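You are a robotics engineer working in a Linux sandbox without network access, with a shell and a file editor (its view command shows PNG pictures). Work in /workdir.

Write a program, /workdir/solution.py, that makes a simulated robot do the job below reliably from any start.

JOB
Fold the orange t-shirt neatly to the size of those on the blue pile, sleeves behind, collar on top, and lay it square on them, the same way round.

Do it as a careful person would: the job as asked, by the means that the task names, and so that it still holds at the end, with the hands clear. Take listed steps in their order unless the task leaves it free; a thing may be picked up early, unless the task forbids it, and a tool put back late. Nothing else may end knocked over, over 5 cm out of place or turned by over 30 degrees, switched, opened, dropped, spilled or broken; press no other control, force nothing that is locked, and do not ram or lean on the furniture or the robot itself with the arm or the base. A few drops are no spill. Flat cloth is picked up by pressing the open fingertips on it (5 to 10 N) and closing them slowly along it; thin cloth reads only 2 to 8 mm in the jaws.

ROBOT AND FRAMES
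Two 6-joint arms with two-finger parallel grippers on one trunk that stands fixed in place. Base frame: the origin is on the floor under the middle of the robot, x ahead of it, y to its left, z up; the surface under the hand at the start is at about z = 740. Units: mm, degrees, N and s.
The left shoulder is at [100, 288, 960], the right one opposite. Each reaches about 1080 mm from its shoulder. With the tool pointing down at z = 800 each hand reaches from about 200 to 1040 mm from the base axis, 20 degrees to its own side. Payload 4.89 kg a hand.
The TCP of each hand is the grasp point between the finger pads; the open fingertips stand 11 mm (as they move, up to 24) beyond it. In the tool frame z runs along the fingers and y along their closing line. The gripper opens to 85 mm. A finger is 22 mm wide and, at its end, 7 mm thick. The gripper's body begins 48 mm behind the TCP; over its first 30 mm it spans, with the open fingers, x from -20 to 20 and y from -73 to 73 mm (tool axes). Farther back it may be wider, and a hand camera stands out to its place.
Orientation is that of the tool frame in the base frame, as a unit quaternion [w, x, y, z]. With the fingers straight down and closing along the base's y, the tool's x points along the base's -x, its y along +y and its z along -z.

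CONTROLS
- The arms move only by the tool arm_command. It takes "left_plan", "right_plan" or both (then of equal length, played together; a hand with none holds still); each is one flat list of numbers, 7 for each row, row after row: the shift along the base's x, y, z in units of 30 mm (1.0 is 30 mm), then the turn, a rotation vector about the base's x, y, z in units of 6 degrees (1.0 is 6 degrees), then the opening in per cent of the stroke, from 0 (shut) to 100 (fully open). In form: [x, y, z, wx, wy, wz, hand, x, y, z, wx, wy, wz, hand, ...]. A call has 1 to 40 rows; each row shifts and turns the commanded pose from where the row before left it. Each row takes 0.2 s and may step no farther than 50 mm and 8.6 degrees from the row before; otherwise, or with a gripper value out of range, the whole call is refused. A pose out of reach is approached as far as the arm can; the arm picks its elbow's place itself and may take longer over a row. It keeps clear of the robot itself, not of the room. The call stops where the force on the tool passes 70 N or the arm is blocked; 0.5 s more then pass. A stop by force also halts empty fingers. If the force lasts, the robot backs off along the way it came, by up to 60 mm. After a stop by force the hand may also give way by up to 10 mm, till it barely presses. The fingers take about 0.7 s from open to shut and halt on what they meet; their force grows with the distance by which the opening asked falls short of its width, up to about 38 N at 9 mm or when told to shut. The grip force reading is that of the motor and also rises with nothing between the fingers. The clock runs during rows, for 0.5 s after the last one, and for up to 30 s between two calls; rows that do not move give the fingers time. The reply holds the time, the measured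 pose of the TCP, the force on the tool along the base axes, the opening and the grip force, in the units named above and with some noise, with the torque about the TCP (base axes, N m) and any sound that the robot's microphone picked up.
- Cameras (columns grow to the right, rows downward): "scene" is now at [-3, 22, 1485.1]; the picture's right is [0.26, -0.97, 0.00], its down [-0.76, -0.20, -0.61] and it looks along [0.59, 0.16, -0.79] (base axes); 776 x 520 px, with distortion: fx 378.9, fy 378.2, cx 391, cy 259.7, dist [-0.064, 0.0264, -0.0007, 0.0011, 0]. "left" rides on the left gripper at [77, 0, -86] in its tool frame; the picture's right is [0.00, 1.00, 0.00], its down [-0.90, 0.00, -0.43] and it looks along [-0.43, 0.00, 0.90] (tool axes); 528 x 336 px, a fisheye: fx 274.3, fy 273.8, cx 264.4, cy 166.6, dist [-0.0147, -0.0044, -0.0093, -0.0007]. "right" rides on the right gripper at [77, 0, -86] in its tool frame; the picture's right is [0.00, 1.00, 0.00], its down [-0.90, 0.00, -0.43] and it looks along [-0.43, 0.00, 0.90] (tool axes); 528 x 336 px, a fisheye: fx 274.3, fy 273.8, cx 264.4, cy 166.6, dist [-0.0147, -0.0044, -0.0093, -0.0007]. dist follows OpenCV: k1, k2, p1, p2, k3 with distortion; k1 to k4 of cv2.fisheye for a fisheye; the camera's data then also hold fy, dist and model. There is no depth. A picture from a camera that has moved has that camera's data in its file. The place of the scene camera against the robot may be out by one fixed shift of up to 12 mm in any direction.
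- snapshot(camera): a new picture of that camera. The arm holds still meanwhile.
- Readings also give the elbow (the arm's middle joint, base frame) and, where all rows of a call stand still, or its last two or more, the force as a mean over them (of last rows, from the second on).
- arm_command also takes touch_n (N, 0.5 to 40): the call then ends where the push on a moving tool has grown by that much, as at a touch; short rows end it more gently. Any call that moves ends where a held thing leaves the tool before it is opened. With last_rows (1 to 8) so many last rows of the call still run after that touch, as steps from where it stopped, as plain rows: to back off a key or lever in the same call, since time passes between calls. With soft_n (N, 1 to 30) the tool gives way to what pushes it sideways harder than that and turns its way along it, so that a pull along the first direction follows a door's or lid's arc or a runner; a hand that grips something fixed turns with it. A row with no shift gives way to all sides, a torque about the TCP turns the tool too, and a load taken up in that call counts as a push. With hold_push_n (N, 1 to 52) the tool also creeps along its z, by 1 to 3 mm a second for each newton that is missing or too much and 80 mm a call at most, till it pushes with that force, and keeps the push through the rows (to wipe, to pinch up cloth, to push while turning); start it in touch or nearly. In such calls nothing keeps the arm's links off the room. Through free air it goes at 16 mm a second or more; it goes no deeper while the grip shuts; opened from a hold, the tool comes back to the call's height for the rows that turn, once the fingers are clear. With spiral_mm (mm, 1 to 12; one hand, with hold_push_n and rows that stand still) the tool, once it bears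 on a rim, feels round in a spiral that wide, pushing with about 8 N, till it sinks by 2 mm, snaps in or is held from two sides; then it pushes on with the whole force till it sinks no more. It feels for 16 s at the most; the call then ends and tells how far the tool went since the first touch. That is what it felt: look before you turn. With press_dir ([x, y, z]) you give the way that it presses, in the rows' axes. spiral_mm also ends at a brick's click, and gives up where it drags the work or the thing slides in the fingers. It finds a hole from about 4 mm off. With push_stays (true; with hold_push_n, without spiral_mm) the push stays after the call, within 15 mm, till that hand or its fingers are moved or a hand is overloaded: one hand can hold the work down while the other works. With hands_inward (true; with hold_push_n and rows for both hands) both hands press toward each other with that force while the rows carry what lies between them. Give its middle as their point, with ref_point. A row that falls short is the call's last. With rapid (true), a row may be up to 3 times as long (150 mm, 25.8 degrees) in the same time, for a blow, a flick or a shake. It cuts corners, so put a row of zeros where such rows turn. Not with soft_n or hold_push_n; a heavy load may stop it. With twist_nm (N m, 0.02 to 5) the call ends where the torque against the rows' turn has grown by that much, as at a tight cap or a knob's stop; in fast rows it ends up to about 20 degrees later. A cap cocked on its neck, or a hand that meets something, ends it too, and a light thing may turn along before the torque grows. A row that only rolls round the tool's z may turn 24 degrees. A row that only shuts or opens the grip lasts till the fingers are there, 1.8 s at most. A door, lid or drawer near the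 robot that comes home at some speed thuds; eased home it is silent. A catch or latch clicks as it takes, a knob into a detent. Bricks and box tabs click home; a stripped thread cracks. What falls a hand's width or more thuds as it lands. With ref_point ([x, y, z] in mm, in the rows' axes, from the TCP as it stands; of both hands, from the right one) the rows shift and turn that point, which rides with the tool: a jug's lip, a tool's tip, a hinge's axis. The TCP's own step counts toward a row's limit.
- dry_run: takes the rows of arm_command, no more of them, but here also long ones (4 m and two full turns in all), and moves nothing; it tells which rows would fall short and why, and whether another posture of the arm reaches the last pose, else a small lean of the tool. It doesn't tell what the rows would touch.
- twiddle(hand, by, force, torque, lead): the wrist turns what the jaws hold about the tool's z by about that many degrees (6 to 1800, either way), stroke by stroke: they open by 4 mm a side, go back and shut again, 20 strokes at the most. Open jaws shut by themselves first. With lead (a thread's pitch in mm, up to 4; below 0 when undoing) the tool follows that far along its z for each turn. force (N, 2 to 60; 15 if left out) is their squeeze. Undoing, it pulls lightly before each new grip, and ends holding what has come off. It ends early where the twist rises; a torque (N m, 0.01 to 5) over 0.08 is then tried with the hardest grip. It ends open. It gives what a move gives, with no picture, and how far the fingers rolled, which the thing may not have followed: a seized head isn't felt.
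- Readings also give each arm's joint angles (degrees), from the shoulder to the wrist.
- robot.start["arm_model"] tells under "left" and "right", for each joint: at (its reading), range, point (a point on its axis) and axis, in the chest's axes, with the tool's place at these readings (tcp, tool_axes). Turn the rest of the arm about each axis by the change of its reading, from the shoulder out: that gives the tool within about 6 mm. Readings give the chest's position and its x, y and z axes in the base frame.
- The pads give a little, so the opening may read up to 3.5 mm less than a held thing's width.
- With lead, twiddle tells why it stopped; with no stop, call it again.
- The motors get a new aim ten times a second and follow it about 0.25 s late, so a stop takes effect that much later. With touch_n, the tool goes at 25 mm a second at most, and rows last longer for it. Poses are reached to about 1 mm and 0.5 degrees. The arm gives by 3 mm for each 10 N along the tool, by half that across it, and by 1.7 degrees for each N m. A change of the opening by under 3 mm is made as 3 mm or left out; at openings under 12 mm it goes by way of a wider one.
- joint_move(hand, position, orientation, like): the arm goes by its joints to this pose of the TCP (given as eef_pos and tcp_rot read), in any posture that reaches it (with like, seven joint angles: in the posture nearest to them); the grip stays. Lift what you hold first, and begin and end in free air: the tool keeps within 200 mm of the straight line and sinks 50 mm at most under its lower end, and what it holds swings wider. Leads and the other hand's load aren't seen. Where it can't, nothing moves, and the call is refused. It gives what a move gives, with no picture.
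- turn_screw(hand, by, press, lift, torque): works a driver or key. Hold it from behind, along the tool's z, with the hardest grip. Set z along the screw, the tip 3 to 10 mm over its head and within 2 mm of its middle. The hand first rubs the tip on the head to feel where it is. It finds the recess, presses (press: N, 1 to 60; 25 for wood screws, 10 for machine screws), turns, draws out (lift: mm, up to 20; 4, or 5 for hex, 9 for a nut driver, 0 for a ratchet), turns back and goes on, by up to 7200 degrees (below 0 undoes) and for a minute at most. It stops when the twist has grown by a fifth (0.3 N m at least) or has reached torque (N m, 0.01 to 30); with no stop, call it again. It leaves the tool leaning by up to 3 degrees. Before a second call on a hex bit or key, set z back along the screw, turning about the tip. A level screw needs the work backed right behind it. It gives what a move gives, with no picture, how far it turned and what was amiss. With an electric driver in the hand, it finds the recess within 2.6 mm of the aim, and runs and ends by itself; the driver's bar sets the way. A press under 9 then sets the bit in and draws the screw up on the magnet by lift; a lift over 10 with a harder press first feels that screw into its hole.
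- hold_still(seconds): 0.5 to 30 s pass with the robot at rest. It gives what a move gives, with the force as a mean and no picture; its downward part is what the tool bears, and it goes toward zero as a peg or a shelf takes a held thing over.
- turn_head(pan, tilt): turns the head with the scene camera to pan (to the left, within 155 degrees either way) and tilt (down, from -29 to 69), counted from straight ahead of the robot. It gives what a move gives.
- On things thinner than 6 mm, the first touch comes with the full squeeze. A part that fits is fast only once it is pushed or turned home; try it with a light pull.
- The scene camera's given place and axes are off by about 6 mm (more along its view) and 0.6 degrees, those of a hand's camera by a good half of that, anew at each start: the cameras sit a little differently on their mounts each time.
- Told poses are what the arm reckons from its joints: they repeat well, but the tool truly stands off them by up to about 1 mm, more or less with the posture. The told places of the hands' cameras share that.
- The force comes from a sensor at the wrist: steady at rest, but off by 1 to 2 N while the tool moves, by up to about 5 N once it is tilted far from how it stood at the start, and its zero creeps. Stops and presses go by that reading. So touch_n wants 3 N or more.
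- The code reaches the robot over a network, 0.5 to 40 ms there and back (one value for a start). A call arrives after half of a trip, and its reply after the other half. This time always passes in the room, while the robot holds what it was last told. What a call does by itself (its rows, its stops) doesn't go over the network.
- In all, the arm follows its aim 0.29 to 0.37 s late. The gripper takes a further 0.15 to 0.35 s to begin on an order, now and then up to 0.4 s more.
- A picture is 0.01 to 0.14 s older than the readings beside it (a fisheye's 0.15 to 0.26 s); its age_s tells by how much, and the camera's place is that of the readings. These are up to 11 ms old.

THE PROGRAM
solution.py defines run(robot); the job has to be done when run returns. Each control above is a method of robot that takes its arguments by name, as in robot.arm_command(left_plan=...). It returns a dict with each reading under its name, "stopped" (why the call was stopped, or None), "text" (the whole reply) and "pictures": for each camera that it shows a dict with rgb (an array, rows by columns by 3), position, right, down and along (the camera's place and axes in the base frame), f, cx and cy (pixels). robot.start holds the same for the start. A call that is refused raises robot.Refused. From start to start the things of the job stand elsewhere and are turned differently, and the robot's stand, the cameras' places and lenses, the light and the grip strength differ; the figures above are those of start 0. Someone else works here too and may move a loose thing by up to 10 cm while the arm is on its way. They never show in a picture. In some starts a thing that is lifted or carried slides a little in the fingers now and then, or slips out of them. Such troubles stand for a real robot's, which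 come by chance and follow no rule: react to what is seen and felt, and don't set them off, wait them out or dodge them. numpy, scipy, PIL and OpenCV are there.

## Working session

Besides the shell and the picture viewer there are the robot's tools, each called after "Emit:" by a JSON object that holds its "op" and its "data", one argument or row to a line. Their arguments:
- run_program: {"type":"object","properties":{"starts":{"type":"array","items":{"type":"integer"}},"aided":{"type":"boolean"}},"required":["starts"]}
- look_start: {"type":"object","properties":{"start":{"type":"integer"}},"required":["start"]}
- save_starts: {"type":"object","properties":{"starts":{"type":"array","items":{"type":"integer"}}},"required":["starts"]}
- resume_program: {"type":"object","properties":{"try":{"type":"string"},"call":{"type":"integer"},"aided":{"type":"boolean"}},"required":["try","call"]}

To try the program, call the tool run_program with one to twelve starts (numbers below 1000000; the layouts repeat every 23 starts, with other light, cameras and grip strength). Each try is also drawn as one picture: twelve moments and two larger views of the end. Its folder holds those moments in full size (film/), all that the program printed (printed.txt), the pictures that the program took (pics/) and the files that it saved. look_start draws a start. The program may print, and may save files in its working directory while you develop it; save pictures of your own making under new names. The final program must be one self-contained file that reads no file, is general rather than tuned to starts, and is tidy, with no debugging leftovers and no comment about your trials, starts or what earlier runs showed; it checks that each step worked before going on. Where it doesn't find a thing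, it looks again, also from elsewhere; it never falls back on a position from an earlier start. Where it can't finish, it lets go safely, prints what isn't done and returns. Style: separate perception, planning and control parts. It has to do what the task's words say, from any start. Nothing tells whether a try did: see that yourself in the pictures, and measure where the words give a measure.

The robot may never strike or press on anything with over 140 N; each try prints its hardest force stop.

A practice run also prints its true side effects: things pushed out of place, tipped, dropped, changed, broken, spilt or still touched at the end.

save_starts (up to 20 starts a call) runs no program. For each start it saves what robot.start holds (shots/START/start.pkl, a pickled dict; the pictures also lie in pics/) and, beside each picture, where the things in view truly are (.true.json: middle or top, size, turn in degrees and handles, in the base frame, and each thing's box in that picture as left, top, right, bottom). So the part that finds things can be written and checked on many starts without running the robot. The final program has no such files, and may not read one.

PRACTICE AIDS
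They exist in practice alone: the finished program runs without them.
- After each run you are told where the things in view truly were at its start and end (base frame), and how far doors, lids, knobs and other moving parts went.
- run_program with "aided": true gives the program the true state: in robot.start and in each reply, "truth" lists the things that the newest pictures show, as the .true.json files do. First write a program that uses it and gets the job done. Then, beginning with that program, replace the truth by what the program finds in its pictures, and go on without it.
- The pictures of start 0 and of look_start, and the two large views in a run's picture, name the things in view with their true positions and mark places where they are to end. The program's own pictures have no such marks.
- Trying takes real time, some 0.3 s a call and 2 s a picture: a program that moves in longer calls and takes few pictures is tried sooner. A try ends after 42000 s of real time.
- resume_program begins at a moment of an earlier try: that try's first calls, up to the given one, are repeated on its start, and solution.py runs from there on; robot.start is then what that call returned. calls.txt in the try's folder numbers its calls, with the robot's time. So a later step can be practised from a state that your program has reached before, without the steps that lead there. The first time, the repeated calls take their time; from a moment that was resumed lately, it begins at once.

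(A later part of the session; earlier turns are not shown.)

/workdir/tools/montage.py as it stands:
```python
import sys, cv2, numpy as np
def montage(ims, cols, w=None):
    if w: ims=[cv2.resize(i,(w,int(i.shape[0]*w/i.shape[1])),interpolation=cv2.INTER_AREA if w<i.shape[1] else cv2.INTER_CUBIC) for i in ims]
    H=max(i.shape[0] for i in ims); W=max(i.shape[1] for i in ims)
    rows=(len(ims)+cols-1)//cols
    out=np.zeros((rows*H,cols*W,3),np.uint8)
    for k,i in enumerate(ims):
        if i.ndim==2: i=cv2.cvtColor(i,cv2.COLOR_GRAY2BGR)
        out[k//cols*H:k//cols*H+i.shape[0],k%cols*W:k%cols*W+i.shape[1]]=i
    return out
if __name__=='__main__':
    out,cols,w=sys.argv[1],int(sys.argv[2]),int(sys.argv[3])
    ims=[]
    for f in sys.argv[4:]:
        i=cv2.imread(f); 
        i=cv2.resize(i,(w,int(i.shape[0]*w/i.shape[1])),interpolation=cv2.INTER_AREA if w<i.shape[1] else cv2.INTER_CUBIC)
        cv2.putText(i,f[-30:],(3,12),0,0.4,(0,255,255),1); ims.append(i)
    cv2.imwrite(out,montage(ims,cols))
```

View /workdir/view/a.png

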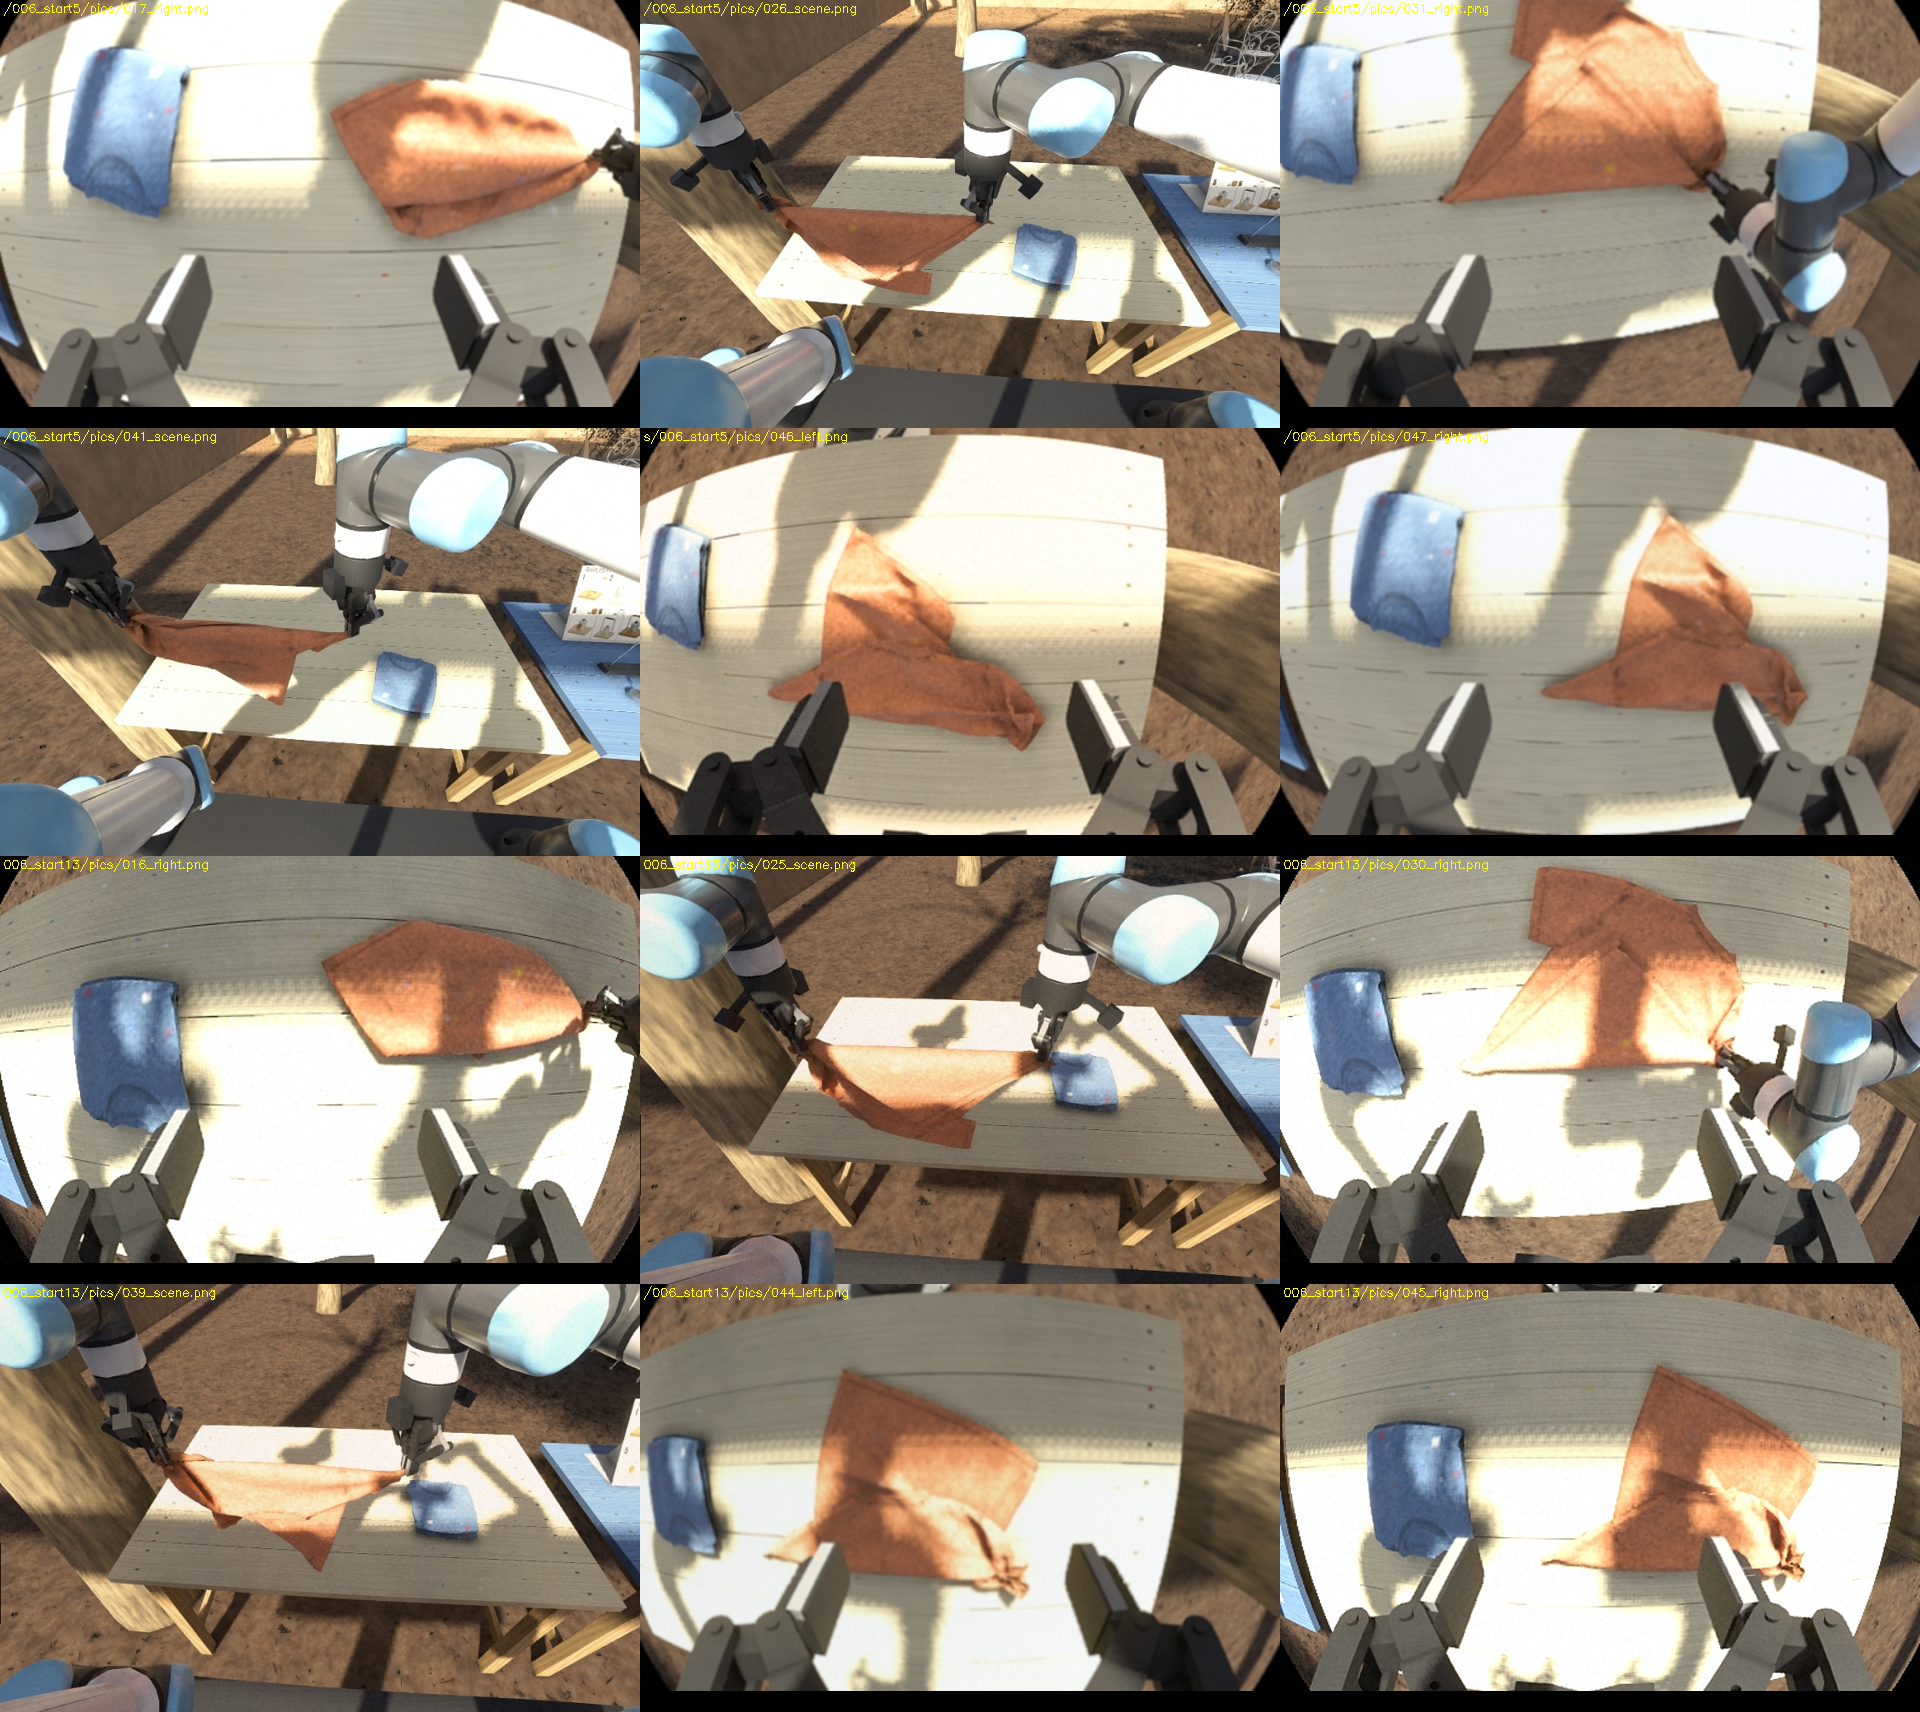

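```bash
cd /workdir && ls runs/005_start14/pics | grep png | tr '\n' ' '; echo; cat runs/005_start14/printed.txt | cut -c1-200 | head -80; cat src/e3.py src/e3lib.py
```

```text
000_left.png 000_right.png 000_scene.png 003_scene.png 004_left.png 005_right.png 008_left.png 013_left.png 015_scene.png 018_scene.png 019_right.png 021_right.png 025_right.png 027_scene.png 029_scene.png 031_scene.png 034_scene.png 035_left.png 036_right.png 038_left.png 039_right.png 043_left.png 044_right.png 046_scene.png 048_scene.png 050_scene.png 053_scene.png 054_left.png 055_right.png 057_left.png 058_right.png 062_left.png 063_right.png 065_scene.png 067_scene.png 069_scene.png 072_scene.png 073_left.png 074_right.png 076_left.png 077_right.png 081_left.png 082_right.png 084_scene.png 085_left.png 090_scene.png 091_right.png 094_scene.png 095_left.png 096_right.png 098_left.png 099_right.png 103_left.png 104_right.png 106_scene.png 107_left.png 111_scene.png 112_right.png 115_scene.png 116_left.png 117_right.png 119_scene.png 
#0 start t0.0 W0  | l [650, 349, 993] F[0.0, 0.0, 0.0] w85.2 | r [638, -260, 990] F[0.0, 0.0, 0.0] w85.2
     truth [[489, 61, 742], [553, 9, 745], [549, -48, 741], [515, 129, 741]] neck [663.0, 7.0, 749.0] open 0.18 top 828.0 {}
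#1 head t1.1 W3  | l [650, 350, 993] F[-0.2, 0.3, -0.2] w85.2 | r [638, -260, 990] F[-0.3, -0.3, -0.3] w85.2
#2 look(3) t2.5 W6  | l [615, 187, 1050] F[-0.1, -0.3, 0.2] w85.2 | r [495, -113, 1050] F[0.6, 0.3, -0.2] w85.2
     truth [[489, 61, 742], [553, 9, 745], [549, -48, 741], [515, 129, 741]] neck [663.0, 7.0, 749.0] open 0.18 top 828.0 {}
farthest [489. 142.] sleeve [515. 129.]
tip [509.14014682 126.47044304] 238.08121475978552
#6 away(4) t4.3 W17  | l [615, 187, 1050] F[-0.3, -0.2, 0.6] w85.2 | r [450, -480, 1050] F[0.7, -0.6, -0.3] w85.2
#7 over(4) t6.4 W22  | l [509, 127, 830] F[-0.3, -0.2, 0.2] w42.4 | r [450, -480, 1050] F[0.2, 0.4, -0.2] w85.2
#9 down(3) t7.7 W38  | l [509, 126, 744] F[-0.2, -0.2, 0.5] w42.4 | r [450, -480, 1050] F[0.2, 0.6, -0.2] w85.2
#10 pinch(6) t15.5 W326  | l [510, 125, 745] F[-0.7, -1.6, 4.6] w6.4 | r [450, -480, 1050] F[-0.2, 0.6, -0.2] w85.2
#12 lift(11) t18.5 W420  | l [560, -119, 1378] F[-0.5, 0.6, -2.4] w6.4 | r [450, -480, 1050] F[0.5, -0.1, 0.3] w85.2
     truth [[597, -46, 1102], [531, -191, 933], [554, -107, 955], [567, -123, 1379]] neck [630.0, -99.0, 1172.0] open 0.1 top 1406.0 {}
#14 lay(24) t24.8 W606  | l [560, 479, 765] F[-0.4, -0.2, 0.2] w6.4 | r [540, -91, 1080] F[0.4, 0.3, -0.6] w85.2
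     truth [[560, 259, 741], [496, 28, 744], [554, 96, 754], [567, 475, 761]] neck [617.0, 255.0, 742.0] open 0.38 top 792.0 {}
tip [517.65652865  60.16102433] -35.64958538631214
#17 over(4) t27.9 W696  | l [560, 479, 765] F[-0.1, 0.0, -0.2] w6.4 | r [517, 60, 830] F[-0.3, -0.7, -0.1] w42.8
#19 down(3) t29.2 W734  | l [560, 479, 765] F[-0.3, -0.4, 0.1] w6.4 | r [518, 61, 744] F[0.4, -0.8, 1.0] w42.8
#20 pinch(6) t37.3 W962  | l [560, 479, 765] F[-0.3, -0.6, 0.2] w6.4 | r [518, 61, 744] F[0.5, 0.1, 2.9] w5.2
#22 lift2(7) t40.2 W1044  | l [430, 342, 1140] F[-0.1, -0.8, -0.4] w6.4 | r [430, -81, 1139] F[0.2, -0.1, -0.9] w3.6
     truth [[421, 139, 930], [418, -107, 1133], [445, 36, 813], [437, 339, 1136]] neck [450.0, 300.0, 913.0] open 0.17 top 1167.0 {}
#24 stretch(1) t41.1 W1072  | l [430, 358, 1140] F[-0.1, -2.3, 0.0] w6.4 | r [430, -98, 1140] F[0.2, 1.6, -0.7] w3.6
   held distance 456.01668599850325 T 1.95
     truth [[398, 137, 956], [418, -126, 1135], [470, 40, 828], [438, 354, 1136]] neck [459.0, 305.0, 916.0] open 0.19 top 1167.0 {}
#26 lay2(15) t44.9 W1197  | l [820, 358, 753] F[-0.9, -1.3, 1.4] w6.4 | r [820, -98, 752] F[0.0, 1.3, 0.4] w3.6
#28 open(8) t47.8 W1267  | l [831, 366, 872] F[-0.4, -0.5, -0.4] w42.4 | r [830, -107, 872] F[-0.3, 0.0, -0.5] w42.4
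#29 look(5) t49.5 W1280  | l [734, 280, 1130] F[-0.2, -0.6, 0.3] w84.8 | r [615, -59, 1130] F[0.3, 0.4, -0.4] w85.2
     truth [[629, 146, 756], [809, -116, 746], [534, 46, 743], [836, 366, 765]] neck [627.0, 314.0, 742.0] open 0.58 top 791.0 {}
#33 over(4) t51.8 W1289  | l [835, 357, 831] F[-0.3, -0.5, -0.1] w42.4 | r [557, 45, 830] F[0.2, -0.1, -0.8] w43.2
#36 down(3) t53.1 W1313  | l [834, 357, 746] F[-0.5, 0.0, 4.7] w42.8 | r [558, 46, 744] F[0.2, -0.2, 0.6] w43.2
#37 pinch(6) t61.0 W1633  | l [835, 358, 748] F[-1.8, 0.1, 6.3] w10.0 | r [558, 45, 744] F[0.5, 0.4, 1.5] w4.8
#40 lift2(11) t64.2 W1756  | l [329, 349, 1187] F[-0.2, -1.1, -0.7] w9.2 | r [330, -90, 1190] F[0.2, 0.1, -0.4] w4.8
     truth [[452, 262, 926], [323, 33, 843], [322, -110, 1189], [328, 352, 1196]] neck [314.0, 162.0, 1081.0] open 0.15 top 1209.0 {}
#42 stretch(1) t65.2 W1792  | l [330, 367, 1190] F[-0.2, -4.7, -0.5] w9.2 | r [331, -106, 1189] F[0.7, 4.8, -0.6] w4.8
   held distance 466.75 T 4.75
     truth [[407, 349, 917], [318, 34, 860], [322, -126, 1187], [329, 372, 1198]] neck [324.0, 163.0, 1104.0] open 0.13 top 1212.0 {}
#44 lay2(17) t69.3 W1933  | l [811, 364, 753] F[-1.3, -3.3, 1.5] w9.2 | r [809, -104, 753] F[-0.2, 2.4, 0.5] w4.8
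#46 open(8) t72.2 W2000  | l [821, 372, 871] F[0.0, 0.1, -0.4] w42.4 | r [820, -112, 872] F[0.3, -0.2, -0.5] w42.8
#47 look(6) t74.0 W2011  | l [679, 280, 1130] F[-0.4, -0.3, 0.8] w85.2 | r [559, -60, 1131] F[-0.2, -0.2, -0.1] w85.2
     truth [[611, 333, 742], [510, 41, 747], [841, -52, 746], [813, 380, 770]] neck [717.0, 192.0, 746.0] open 0.58 top 791.0 {}
   hem left [611. 333.] [587. 355.]
   hem right [510.  41.] [513.  38.]
#51 over(4) t75.7 W2018  | l [602, 343, 831] F[-0.7, -0.4, 0.3] w38.8 | r [527, 52, 829] F[-0.1, -0.4, 0.5] w38.8
#54 down(3) t77.1 W2036  | l [604, 343, 745] F[-1.1, -0.2, 5.2] w38.8 | r [528, 51, 744] F[0.1, -0.3, 0.6] w38.8
#55 pinch(6) t84.7 W2252  | l [603, 342, 746] F[-0.1, -4.5, 6.3] w6.4 | r [529, 52, 744] F[0.6, 1.9, 2.1] w4.4
#58 lift2(9) t87.9 W2323  | l [329, 274, 1258] F[-0.2, -1.0, -0.7] w3.6 | r [330, -14, 1260] F[0.2, 0.7, -0.6] w4.0
     truth [[300, 293, 1229], [316, -19, 1269], [353, -27, 897], [346, 305, 952]] neck [355.0, 193.0, 842.0] open 0.19 top 1280.0 {}
#60 stretch(1) t88.8 W2342  | l [330, 279, 1260] F[-0.5, -2.6, -0.4] w3.6 | r [330, -19, 1260] F[0.4, 2.0, -0.1] w4.0
   held distance 299.01941625997057 T 2.3
     truth [[301, 297, 1230], [317, -24, 1269], [334, -24, 899], [331, 315, 955]] neck [348.0, 195.0, 845.0] open 0.17 top 1280.0 {}
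#62 lay2(18) t93.1 W2428  | l [870, 279, 752] F[-1.3, -2.3, 0.6] w3.6 | r [870, -20, 752] F[0.0, 1.8, -0.2] w4.0
#64 open(8) t96.0 W2467  | l [880, 288, 871] F[0.1, 0.1, -0.4] w42.4 | r [880, -28, 871] F[-0.1, -0.2, -0.1] w42.0
#65 look(5) t97.8 W2470  | l [710, 280, 1131] F[0.0, -0.2, 0.1] w85.2 | r [590, -60, 1131] F[0.7, 0.4, -0.6] w85.2
     truth [[820, 299, 759], [857, -30, 757], [563, -79, 745], [605, 383, 761]] neck [486.0, 186.0, 742.0] open 0.8 top 769.0 {}
FLAT? front False
#69 over(4) t100.1 W2478  | l [622, 349, 831] F[-0.7, -0.4, 0.1] w38.4 | r [589, -52, 830] F[-0.1, -0.6, 0.2] w38.8
#72 down(3) t101.5 W2491  | l [623, 349, 745] F[-0.7, 0.2, 2.1] w38.8 | r [590, -51, 744] F[0.4, -0.2, 0.2] w38.8
#73 pinch(6) t109.5 W2721  | l [623, 349, 746] F[-0.4, 0.7, 4.8] w4.0 | r [590, -51, 744] F[0.8, -0.1, 2.4] w4.4
#76 fold(7) t111.7 W2790  | l [599, 193, 754] F[-0.1, 0.0, 0.1] w4.0 | r [590, -51, 744] F[0.3, 0.0, 3.6] w4.0
#79 open(8) t114.7 W2860  | l [598, 185, 874] F[-0.5, -0.1, -0.1] w43.2 | r [590, -51, 744] F[0.6, -0.1, 2.7] w4.0
     truth [[786, 259, 770], [854, -31, 757], [567, -67, 741], [587, 224, 757]] neck [488.0, 180.0, 742.0] open 0.66 top 777.0 {}
#80 clear(4) t116.1 W2893  | l [567, 465, 934] F[-0.7, -0.4, -0.2] w43.2 | r [590, -51, 744] F[0.2, -1.2, 2.4] w4.0
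#81 fold(11) t119.0 W2954  | l [568, 465, 934] F[-0.2, -0.5, -0.3] w43.2 | r [623, 182, 760] F[0.4, -0.8, 0.5] w4.0
#84 open(8) t122.1 W3017  | l [568, 465, 934] F[-0.2, -0.3, -0.1] w43.2 | r [624, 190, 880] F[0.1, -0.5, -0.5] w42.0
     truth [[786, 259, 770], [811, -12, 767], [601, 160, 757], [587, 225, 756]] neck [488.0, 180.0, 742.0] open 0.49 top 779.0 {}
#85 look(5) t124.0 W3020  | l [752, 310, 1131] F[-0.6, -0.5, 0.6] w85.2 | r [632, -60, 1130] F[-0.1, 0.3, -0.4] w85.2
     truth [[786, 259, 770], [811, -12, 767], [601, 160, 757], [587, 225, 756]] neck [488.0, 180.0, 742.0] open 0.49 top 779.0 {}
hem u -115.60253339198745
hem u 148.93659723050746
#89 over(5) t125.8 W3027  | l [762, 252, 830] F[-0.6, -0.1, -0.4] w38.4 | r [791, 1, 829] F[0.3, -0.4, 0.0] w38.4
#92 down(3) t127.2 W3043  | l [764, 253, 746] F[-1.7, 0.5, 4.9] w38.8 | r [790, 1, 745] F[0.0, -0.4, 0.5] w38.4
#93 pinch(6) t131.0 W3128  | l [763, 252, 747] F[-0.4, -0.8, 6.1] w2.4 | r [791, 1, 744] F[-0.1, -0.1, 2.3] w1.6
#96 fold(5) t132.8 W3171  | l [761, 245, 750] F[-0.3, 0.3, 0.9] w2.4 | r [791, 1, 744] F[0.1, 0.0, 2.4] w1.6
#99 open(8) t135.7 W3230  | l [760, 237, 870] F[-0.5, 0.0, -0.4] w42.4 | r [791, 2, 744] F[-0.3, -0.2, 2.8] w1.6
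     truth [[781, 258, 767], [808, -16, 768], [612, 156, 760], [592, 226, 756]] neck [489.0, 180.0, 742.0] open 0.49 top 778.0 {}
#100 clear(4) t137.2 W3256  | l [730, 517, 930] F[-0.3, -0.6, 0.0] w42.4 | r [791, 1, 744] F[0.1, -0.3, 2.1] w1.6
#101 fold(5) t138.8 W3283  | l [730, 518, 930] F[-0.1, -0.5, -0.5] w42.4 | r [801, 74, 756] F[0.4, -0.7, 1.2] w1.6
#104 open(8) t141.6 W3331  | l [730, 517, 930] F[0.0, -0.6, 0.0] w42.4 | r [802, 82, 876] F[-0.4, -0.2, -0.4] w42.4
     truth [[782, 258, 767], [817, 69, 777], [612, 155, 760], [592, 226, 756]] neck [489.0, 180.0, 742.0] open 0.47 top 791.0 {}
#105 look(5) t143.3 W3338  | l [733, 301, 1130] F[-0.2, -1.0, 0.8] w84.8 | r [613, -60, 1130] F[0.0, 0.1, -0.1] w85.2
def run(robot):
    A=Arms(robot); A.rep('start'); A.rept()
    c=np.array(A.shirt()['centre'])
    if c[0]>520: box=(315,1090,-190,640); xc=560; ya,yb=-120,480; yc=130; x0,x1=330,870
    else: box=(220,990,-345,535); xc=520; ya,yb=-200,400; yc=40; x0,x1=290,830
    A.take(robot.turn_head(pan=4,tilt=47),'head')
    pics=look(A,c[:2]-[40,0],1050)
    pts=orange_points(pics['left'],box,745,2.); k=np.array(A.shirt()['own_corners'][3][:2])
    far=pts[np.argmax(np.linalg.norm(pts-pts.mean(0),axis=1))]; print('farthest',far,'sleeve',k)
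    q=pts[np.linalg.norm(pts-k,axis=1)<60]; far=q[np.argmax(np.linalg.norm(q-pts.mean(0),axis=1))]
    xy,cl=tip_of(q,unit(far-pts.mean(0))); print('tip',xy,cl)
    A.move('away',step=110,right=((450,-480,1050),down(0)))
    yaw=pinch(A,{'left':(xy,cl)})['left']
    top=P((xc,ya),TZ+640)
    A.move('lift',step=80,turn=14,wait=1,left=[(A.tip('left')+[0,0,250],),(top,air_pose('left',top,yaw))]); A.snap('scene'); A.rept()
    A.move('lay',step=48,left=[(p:=P((xc,ya+(yb-ya)*f),TZ+z),air_pose('left',p,yaw)) for f,z in ((.03,520),(.7,130),(1,25))],right=[(None,),(None,),(P((xc-20,ya+30),1080),down(0,(-12,0)),100)],turn=8)
    A.snap('scene'); pic=A.snap('right'); A.rept()
    pts=orange_points(pic,box); xy,cl=tip_of(pts,np.array([0,-1.])); print('tip',xy,cl)
    pinch(A,{'right':(xy,cl)})
    pics=lay2(A,yc,x0+100,x1-50,0,340)
    for it in range(3):
        c,n,m,u,v,front=frame(A); pts=allpts(pics,box); mid=pts.mean(0)
        if it==0 and np.linalg.norm(c[2]-c[3])>230 or it==1 and not done:
            g={}
            for h,p in zip(HANDS,byy(c[2],c[3])):
                o=unit(p-mid); k=corner_near(pts,p,o,30); g[h]=(k-24*o,angle(o)+90)
            pinch(A,g); pics=lay2(A,yc,x0,x1-60,440,390); done=True; continue
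        if it==0: done=False
        keep=done and not front
        pinch(A,hem_grips(A,pts),45)
        toward=(v[0]>0)==keep
        pics=lay2(A,yc,*((920,400) if toward else (x0,x1)),280,460,known=done)
        if done: break
    c,n,m,u,v,front=frame(A); print('FLAT? front',front)
    if front or A.shirt()['lies_open']<0.7: return
    pts=allpts(pics,box); g={}
    for h,p in zip(HANDS,byy(c[2],c[3])):
        o=u*np.sign((p-n)@u); ax=unit(o*0.87-v*0.5); dn=unit(-o*0.5-v*0.87)
        g[h]=(p+35*dn-16*ax,angle(o))
    side_folds(A,g,n,u,16)
    pics=look(A,(n+m)/2)
    n0,u0,v0=n,u,v
    g={}
    c,n,m,u,v,front=frame(A)
    for h,p in zip(HANDS,byy(c[0],c[1])):
        o=u0*np.sign((p-n0)@u0); g[h]=(p-10*o+22*v0,angle(o)); print('hem u',(p-n0)@u0)
    side_folds(A,g,n0,u0,12)
    pics=look(A,(n+m)/2)
    A.take(robot.hold_still(seconds=2),'still'); A.snap('scene'); A.rept()
def pinch(A,pts,opening=50,force=7,z0=744,pics=True):
    R={}
    for h,(xy,cl) in pts.items(): R[h]=pinch_pose(h,P(xy,TZ+90),best_yaw(h,xy,cl),805)
    A.move('over',step=110,turn=22,**{h:[(P(pts[h][0],TZ+90),R[h],opening),(None,)] for h in pts})
    if pics:
        for h in pts: A.snap(h)
    F0={h:A.force(h)[2] for h in pts}
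    A.move('down',**{h:[(P(pts[h][0],z0+10),R[h]),(P(pts[h][0],z0),R[h])] for h in pts})
    rows={}
    for h in pts:
        dz=float(np.clip((A.force(h)[2]-F0[h]-force)*0.35,-2.5,8))
        rows[h]=[[0,0,dz/30,0,0,0,opening]]+[[0,0,0.5/30,0,0,0,opening*f] for f in (.66,.33,0)]+[[0,0,0.1/30,0,0,0,0]]*2
    A.rows(rows,'pinch')
    if pics:
        for h in pts: A.snap(h)
    return {h:best_yaw(h,*pts[h]) for h in pts}
def look(A,c,z=1130):
    A.move('look',step=110,turn=22,left=[(P((c[0]+90,max(c[1]+150,60)),z),down(0,(-12,0)),100),(None,)],right=[(P((c[0]-30,min(c[1]-150,-60)),z),down(0,(-12,0)),100),(None,)])
    pics={k:A.snap(k) for k in ('scene','left','right')}; A.rept(); return pics
def release(A,hands,away=None):
    away=away or {h:np.zeros(2) for h in hands}
    A.move('open',**{h:[(A.tip(h)+[0,0,.2*i],None,50) for i in range(1,6)]+[(A.tip(h)+P(away[h],30),),(A.tip(h)+P(away[h],75),),(A.tip(h)+P(away[h],120),)] for h in hands},step=47)
def tip_of(pts,d,inset=20):
    s=pts@d; near=pts[s>s.max()-45]; end=pts[s>s.max()-10].mean(0); ax=unit(end-near.mean(0))
    return end-inset*ax,angle(ax)+90
def lay2(A,yc,xa,xb,guess,L,known=False):
    """hands go from xa (high) to xb (low)"""
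    yaws={h:angle(-A.rot(h).apply([1,0,0])[:2]) for h in HANDS}
    turn=wrap(90-angle(A.tip('left')-A.tip('right')))
    up={h:(p:=A.tip(h)+[0.3*(xa-A.tip(h)[0]),0,220],air_pose(h,p,yaws[h])) for h in HANDS}
    for h in HANDS: yaws[h]=float(np.clip(yaws[h]+turn,-130,130))
    def both(x,z,d): return {h:(p:=P((x,yc+SIDE[h]*d/2),TZ+z),air_pose(h,p,yaws[h])) for h in HANDS}
    d=np.linalg.norm(A.tip('left')-A.tip('right'))
    d=d-12 if known else max(min(d,9999),guess)
    H=L+60
    b=both(xa,H,d)
    A.move('lift2',step=80,turn=14,wait=1,**{h:[up[h],b[h]] for h in HANDS}); A.snap('scene'); A.rept()
    for i in range(8):
        T=(A.force('right')[1]-A.force('left')[1])/2
        if T>1.5 or min(A.last[h+'_gripper_width'] for h in HANDS)<0.6: break
        d+=12 if known else 35
        A.move('stretch',**both(xa,H,d))
    if T>3: d-=min(25,(T-2)*3)
    print('   held distance',d,'T',T); A.snap('scene'); A.rept()
    sg=np.sign(xb-xa)
    way=[both(xa+10*sg,L-10,d),both(xa+0.62*(xb-xa),0.25*L,d),both(xb-50*sg,25,d),both(xb,12,d)]
    A.move('lay2',step=48,**{h:[w[h] for w in way] for h in HANDS}); A.snap('scene')
    release(A,HANDS,{h:np.array([10*sg,8*SIDE[h]]) for h in HANDS})
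    return look(A,((xa+xb)/2+20*sg,yc))
def frame(A):
    t=A.shirt(); c=np.array(t['own_corners'])[:,:2]; n=np.array(t['neck'][:2]); m=(c[0]+c[1])/2
    v=unit(n-m); u=np.array([-v[1],v[0]]); front=(c[0]-m)@u>0
    return c,n,m,u,v,front
def byy(a,b): return (a,b) if a[1]>b[1] else (b,a)
def corner_near(pts,p,d,r=45):
    q=pts[np.linalg.norm(pts-p,axis=1)<r]
    if len(q)<5: return p
    s=q@d; return q[s>s.max()-4].mean(0)
def hem_grips(A,pts):
    c,n,m,u,v,front=frame(A); out={}
    for h,p in zip(HANDS,byy(c[0],c[1])):
        o=u*np.sign((p-m)@u); k=corner_near(pts,p,unit(o-v),35); print('   hem',h,p,k.round())
        out[h]=(k-13*o+15*v,angle(o))
    return out
def allpts(pics,box):
    return np.vstack([orange_points(pics[h],box,743,2.) for h in HANDS])
def arc(A,h,to,zend=14,hf=0.7):
    a=A.tip(h); b=P(to,TZ+zend); r=np.linalg.norm((b-a)[:2])/2; R=A.rot(h)
    n=int(np.clip(r/18,5,10)); yaw=angle(-R.apply([1,0,0])[:2])
    return [(p:=a+(b-a)*(1-np.cos(t))/2+[0,0,hf*r*np.sin(t)],R) for t in np.linspace(0,np.pi,n+1)[1:]]
def side_folds(A,grips,n,u,zend,UF=100):
    pinch(A,grips,45)
    for h in HANDS:
        p=grips[h][0]; ug=(p-n)@u; sg=np.sign(ug); tgt=p+u*(sg*(2*UF+4)-2*ug)
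        A.move('fold',**{h:arc(A,h,tgt,zend+(4 if h=='right' else 0))}); A.snap('scene'); A.snap(h)
        release(A,[h],{h:-sg*u*8}); A.rept()
        if h=='left': A.move('clear',step=110,left=[(A.tip(h)+[-30,280,60],),(None,)])
```

```bash
cd /workdir && python tools/montage.py view/a.png 3 640 runs/005_start14/pics/{036_right,048_scene,054_left,055_right,067_scene,073_left}.png runs/005_start15/pics/{036_right,048_scene,054_left,055_right,067_scene,073_left}.png; grep -A1 -E "look|stretch" runs/005_start15/printed.txt | cut -c1-180 | head -40
```

```text
#2 look(3) t2.6 W6  | l [522, 60, 1050] F[0.5, -0.8, -0.1] w85.2 | r [402, -258, 1050] F[-0.3, -0.9, 0.1] w85.2
     truth [[391, -103, 742], [466, -138, 745], [476, -194, 741], [400, -31, 741]] neck [573.0, -113.0, 749.0] open 0.18 top 828.0 {}
--
#24 stretch(1) t39.1 W1056  | l [390, 272, 1140] F[0.0, -1.3, -0.4] w6.0 | r [390, -191, 1140] F[0.2, 2.0, 0.3] w3.6
   held distance 463.67612516612286 T 1.65
--
#29 look(5) t47.6 W1259  | l [695, 190, 1130] F[0.8, -0.6, 0.1] w85.2 | r [575, -110, 1129] F[-0.2, -1.1, -0.2] w84.8
     truth [[580, 50, 753], [770, -204, 749], [496, -50, 745], [777, 273, 761]] neck [587.0, 218.0, 742.0] open 0.57 top 786.0 {}
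--
#42 stretch(1) t63.2 W1731  | l [290, 277, 1190] F[0.4, -4.8, -0.5] w7.6 | r [290, -196, 1190] F[-0.8, 5.5, -0.5] w4.4
   held distance 465.55 T 5.15
--
#47 look(6) t72.7 W1949  | l [640, 190, 1130] F[-0.6, -0.1, 0.2] w84.8 | r [521, -110, 1130] F[-0.8, -0.1, 0.2] w85.2
     truth [[494, 289, 748], [457, -66, 744], [780, -147, 742], [802, 283, 750]] neck [687.0, 108.0, 746.0] open 0.65 top 777.0 {}
--
#60 stretch(1) t83.4 W2149  | l [289, 204, 1260] F[-0.5, -3.2, 0.0] w2.8 | r [290, -123, 1260] F[-0.4, 2.6, -0.5] w2.4
   held distance 327.84787342225525 T 2.9000000000000004
--
#65 look(5) t92.4 W2293  | l [670, 190, 1130] F[0.5, -0.2, -0.3] w85.2 | r [550, -110, 1130] F[0.3, 0.1, -0.3] w85.2
     truth [[815, 203, 754], [815, -121, 756], [526, -205, 741], [533, 297, 754]] neck [423.0, 55.0, 742.0] open 0.88 top 769.0 {}
--
#85 look(4) t124.5 W2901  | l [708, 198, 1130] F[0.6, -0.1, 0.0] w85.2 | r [589, -102, 1129] F[0.5, 0.1, -0.4] w85.2
     truth [[777, 169, 763], [772, -100, 766], [536, 43, 777], [531, 49, 757]] neck [429.0, 47.0, 742.0] open 0.48 top 785.0 {}
--
#105 look(4) t152.6 W3400  | l [692, 190, 1131] F[0.4, -0.4, -0.6] w84.8 | r [571, -109, 1131] F[0.2, 0.0, -1.0] w85.2
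     truth [[774, 157, 763], [763, -77, 772], [543, 43, 777], [538, 51, 757]] neck [429.0, 47.0, 742.0] open 0.47 top 785.0 {}[ WARN:0@0.064] global loadsave.cpp:275 findDecoder imread_('runs/005_start15/pics/036_right.png'): can't open/read file: check file path/integrity
Traceback (most recent call last):
  File "/workdir/tools/montage.py", line 16, in <module>
    i=cv2.resize(i,(w,int(i.shape[0]*w/i.shape[1])),interpolation=cv2.INTER_AREA if w<i.shape[1] else cv2.INTER_CUBIC)
                          ^^^^^^^
AttributeError: 'NoneType' object has no attribute 'shape'
```

View /workdir/view/a.png

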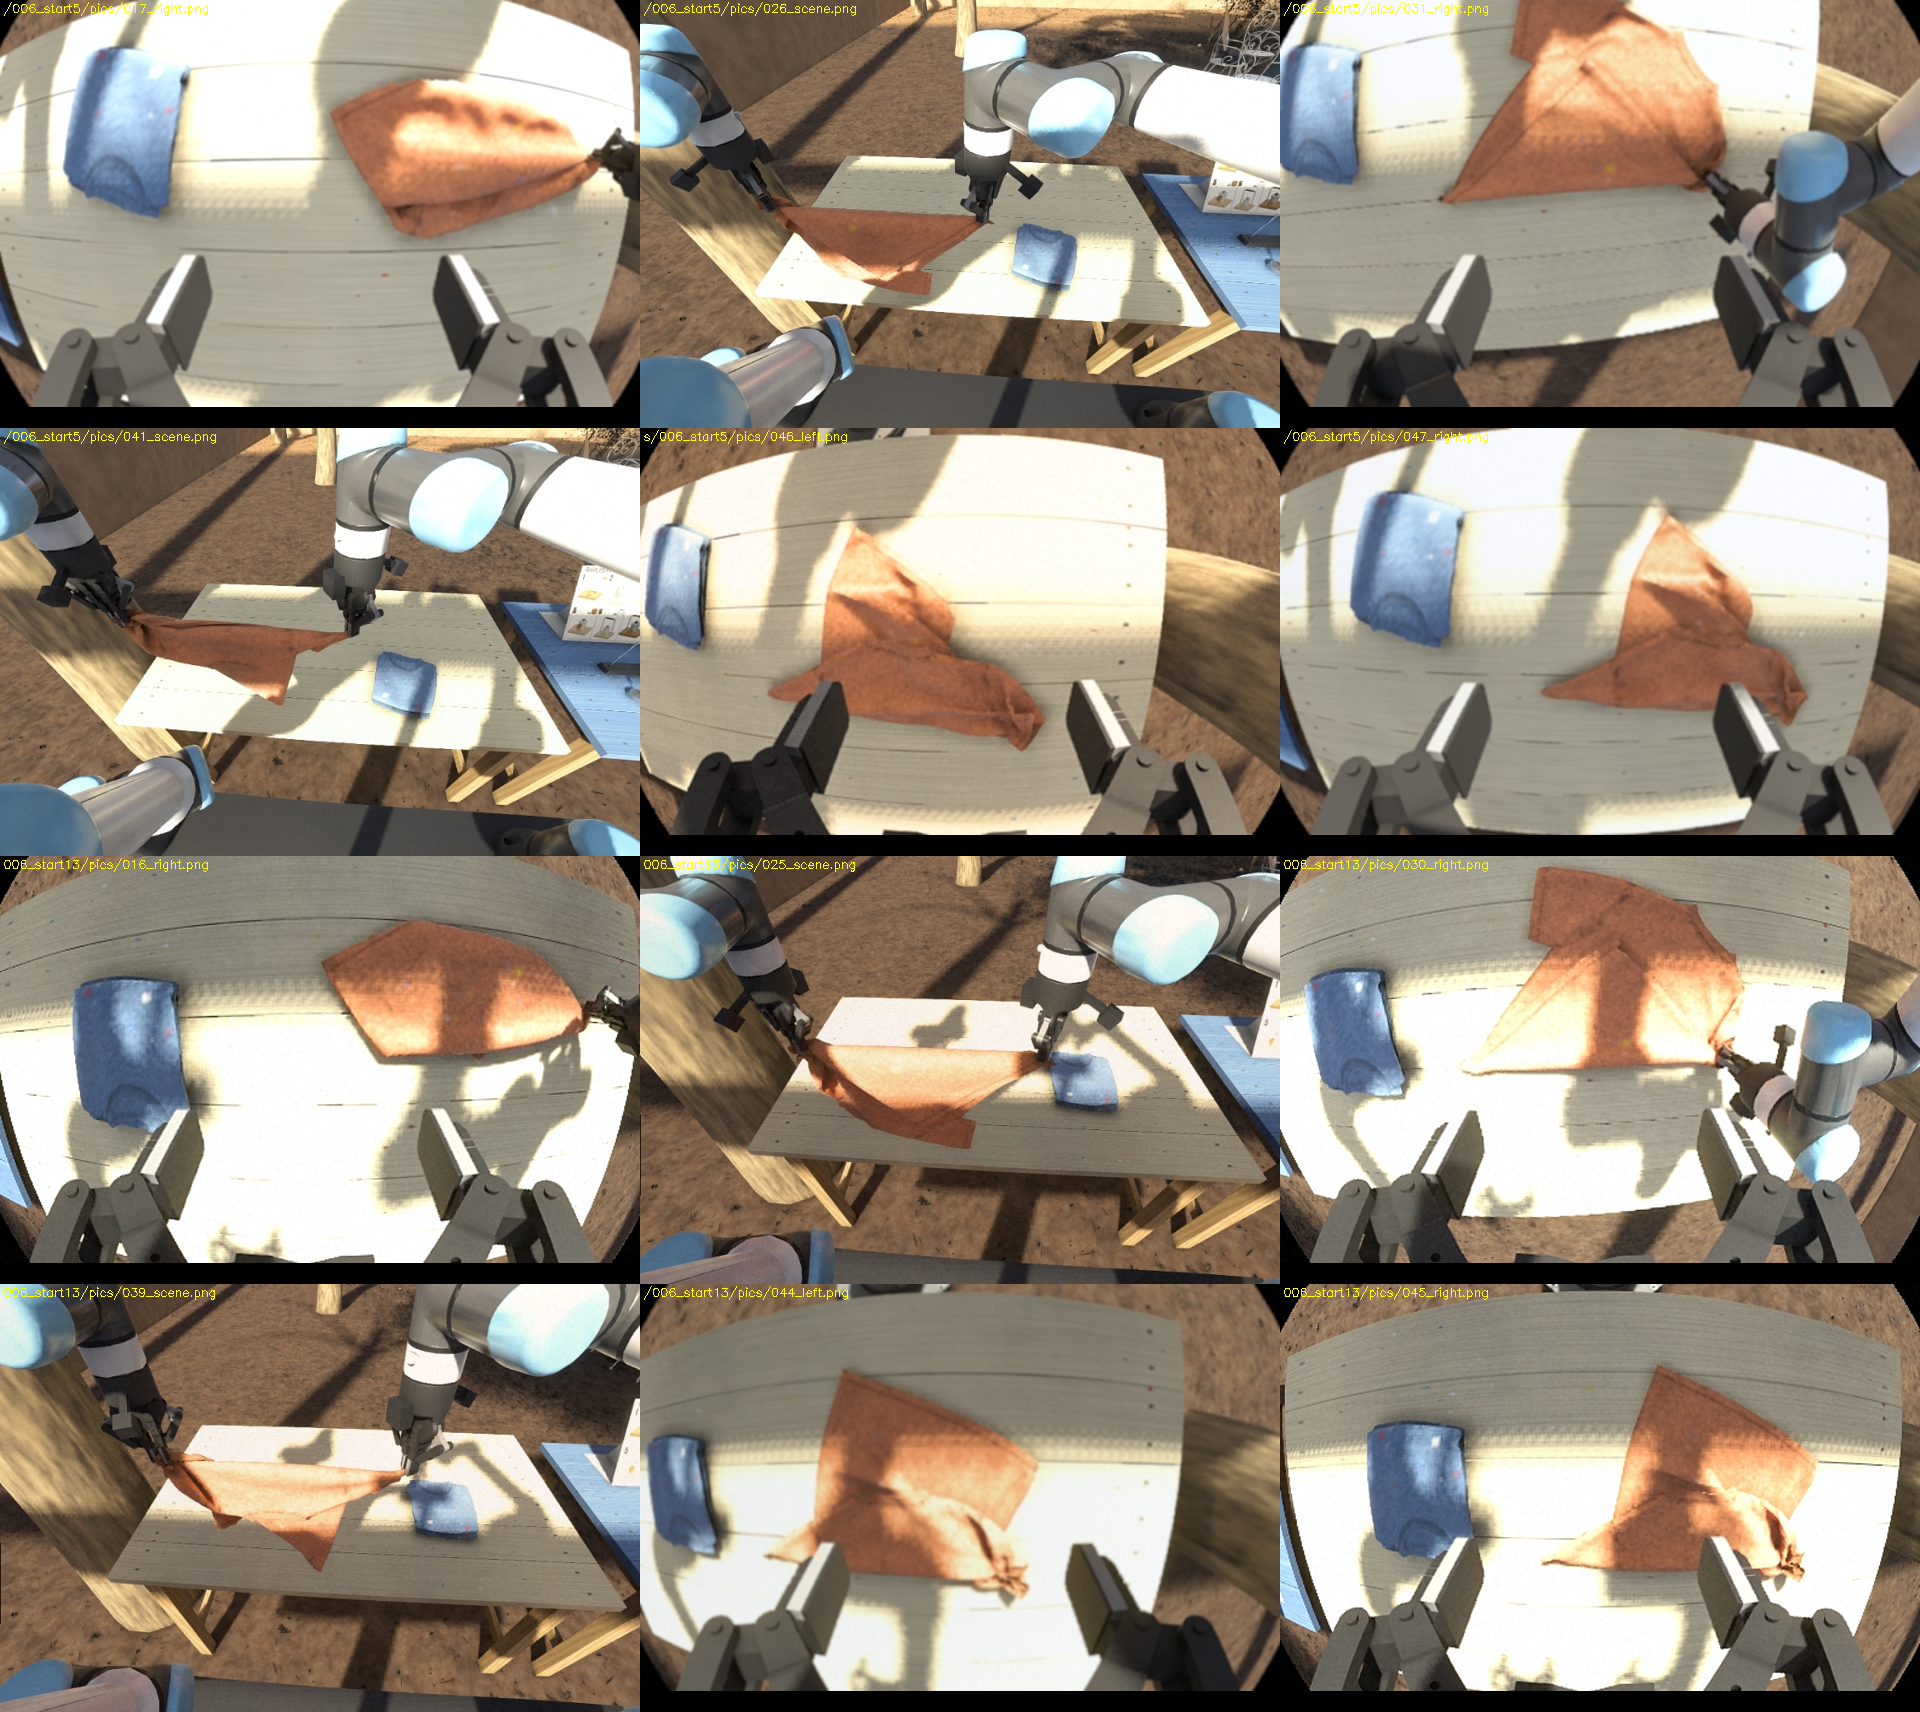

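```bash
cd /workdir && ls runs/005_start15/pics | grep png | tr '\n' ' ' | cut -c1-700; rm view/a.png; python tools/montage.py view/a.png 3 520 runs/005_start14/pics/{036_right,048_scene,054_left,067_scene,073_left,074_right}.png runs/005_start15/pics/{035_right,048_scene,054_left,067_scene,073_left,074_right}.png
```

```text
000_left.png 000_right.png 000_scene.png 003_scene.png 004_left.png 005_right.png 008_left.png 012_left.png 014_scene.png 017_scene.png 018_right.png 020_right.png 024_right.png 026_scene.png 028_scene.png 030_scene.png 033_scene.png 034_left.png 035_right.png 037_left.png 038_right.png 042_left.png 043_right.png 045_scene.png 047_scene.png 049_scene.png 053_scene.png 054_left.png 055_right.png 057_left.png 058_right.png 062_left.png 063_right.png 065_scene.png 067_scene.png 069_scene.png 072_scene.png 073_left.png 074_right.png 076_left.png 077_right.png 081_left.png 082_right.png 084_scene.png 085_left.png 090_scene.png 091_right.png 094_scene.png 095_left.png 096_right.png 098_left.png 09[ WARN:0@0.071] global loadsave.cpp:275 findDecoder imread_('runs/005_start15/pics/048_scene.png'): can't open/read file: check file path/integrity
Traceback (most recent call last):
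  File "/workdir/tools/montage.py", line 16, in <module>
    i=cv2.resize(i,(w,int(i.shape[0]*w/i.shape[1])),interpolation=cv2.INTER_AREA if w<i.shape[1] else cv2.INTER_CUBIC)
                          ^^^^^^^
AttributeError: 'NoneType' object has no attribute 'shape'
```

```bash
cd /workdir && python tools/montage.py view/a.png 3 520 runs/005_start14/pics/{036_right,048_scene,054_left,067_scene,073_left,074_right}.png runs/005_start15/pics/{035_right,047_scene,054_left,067_scene,073_left,074_right}.png
```

```text
(no output)
```

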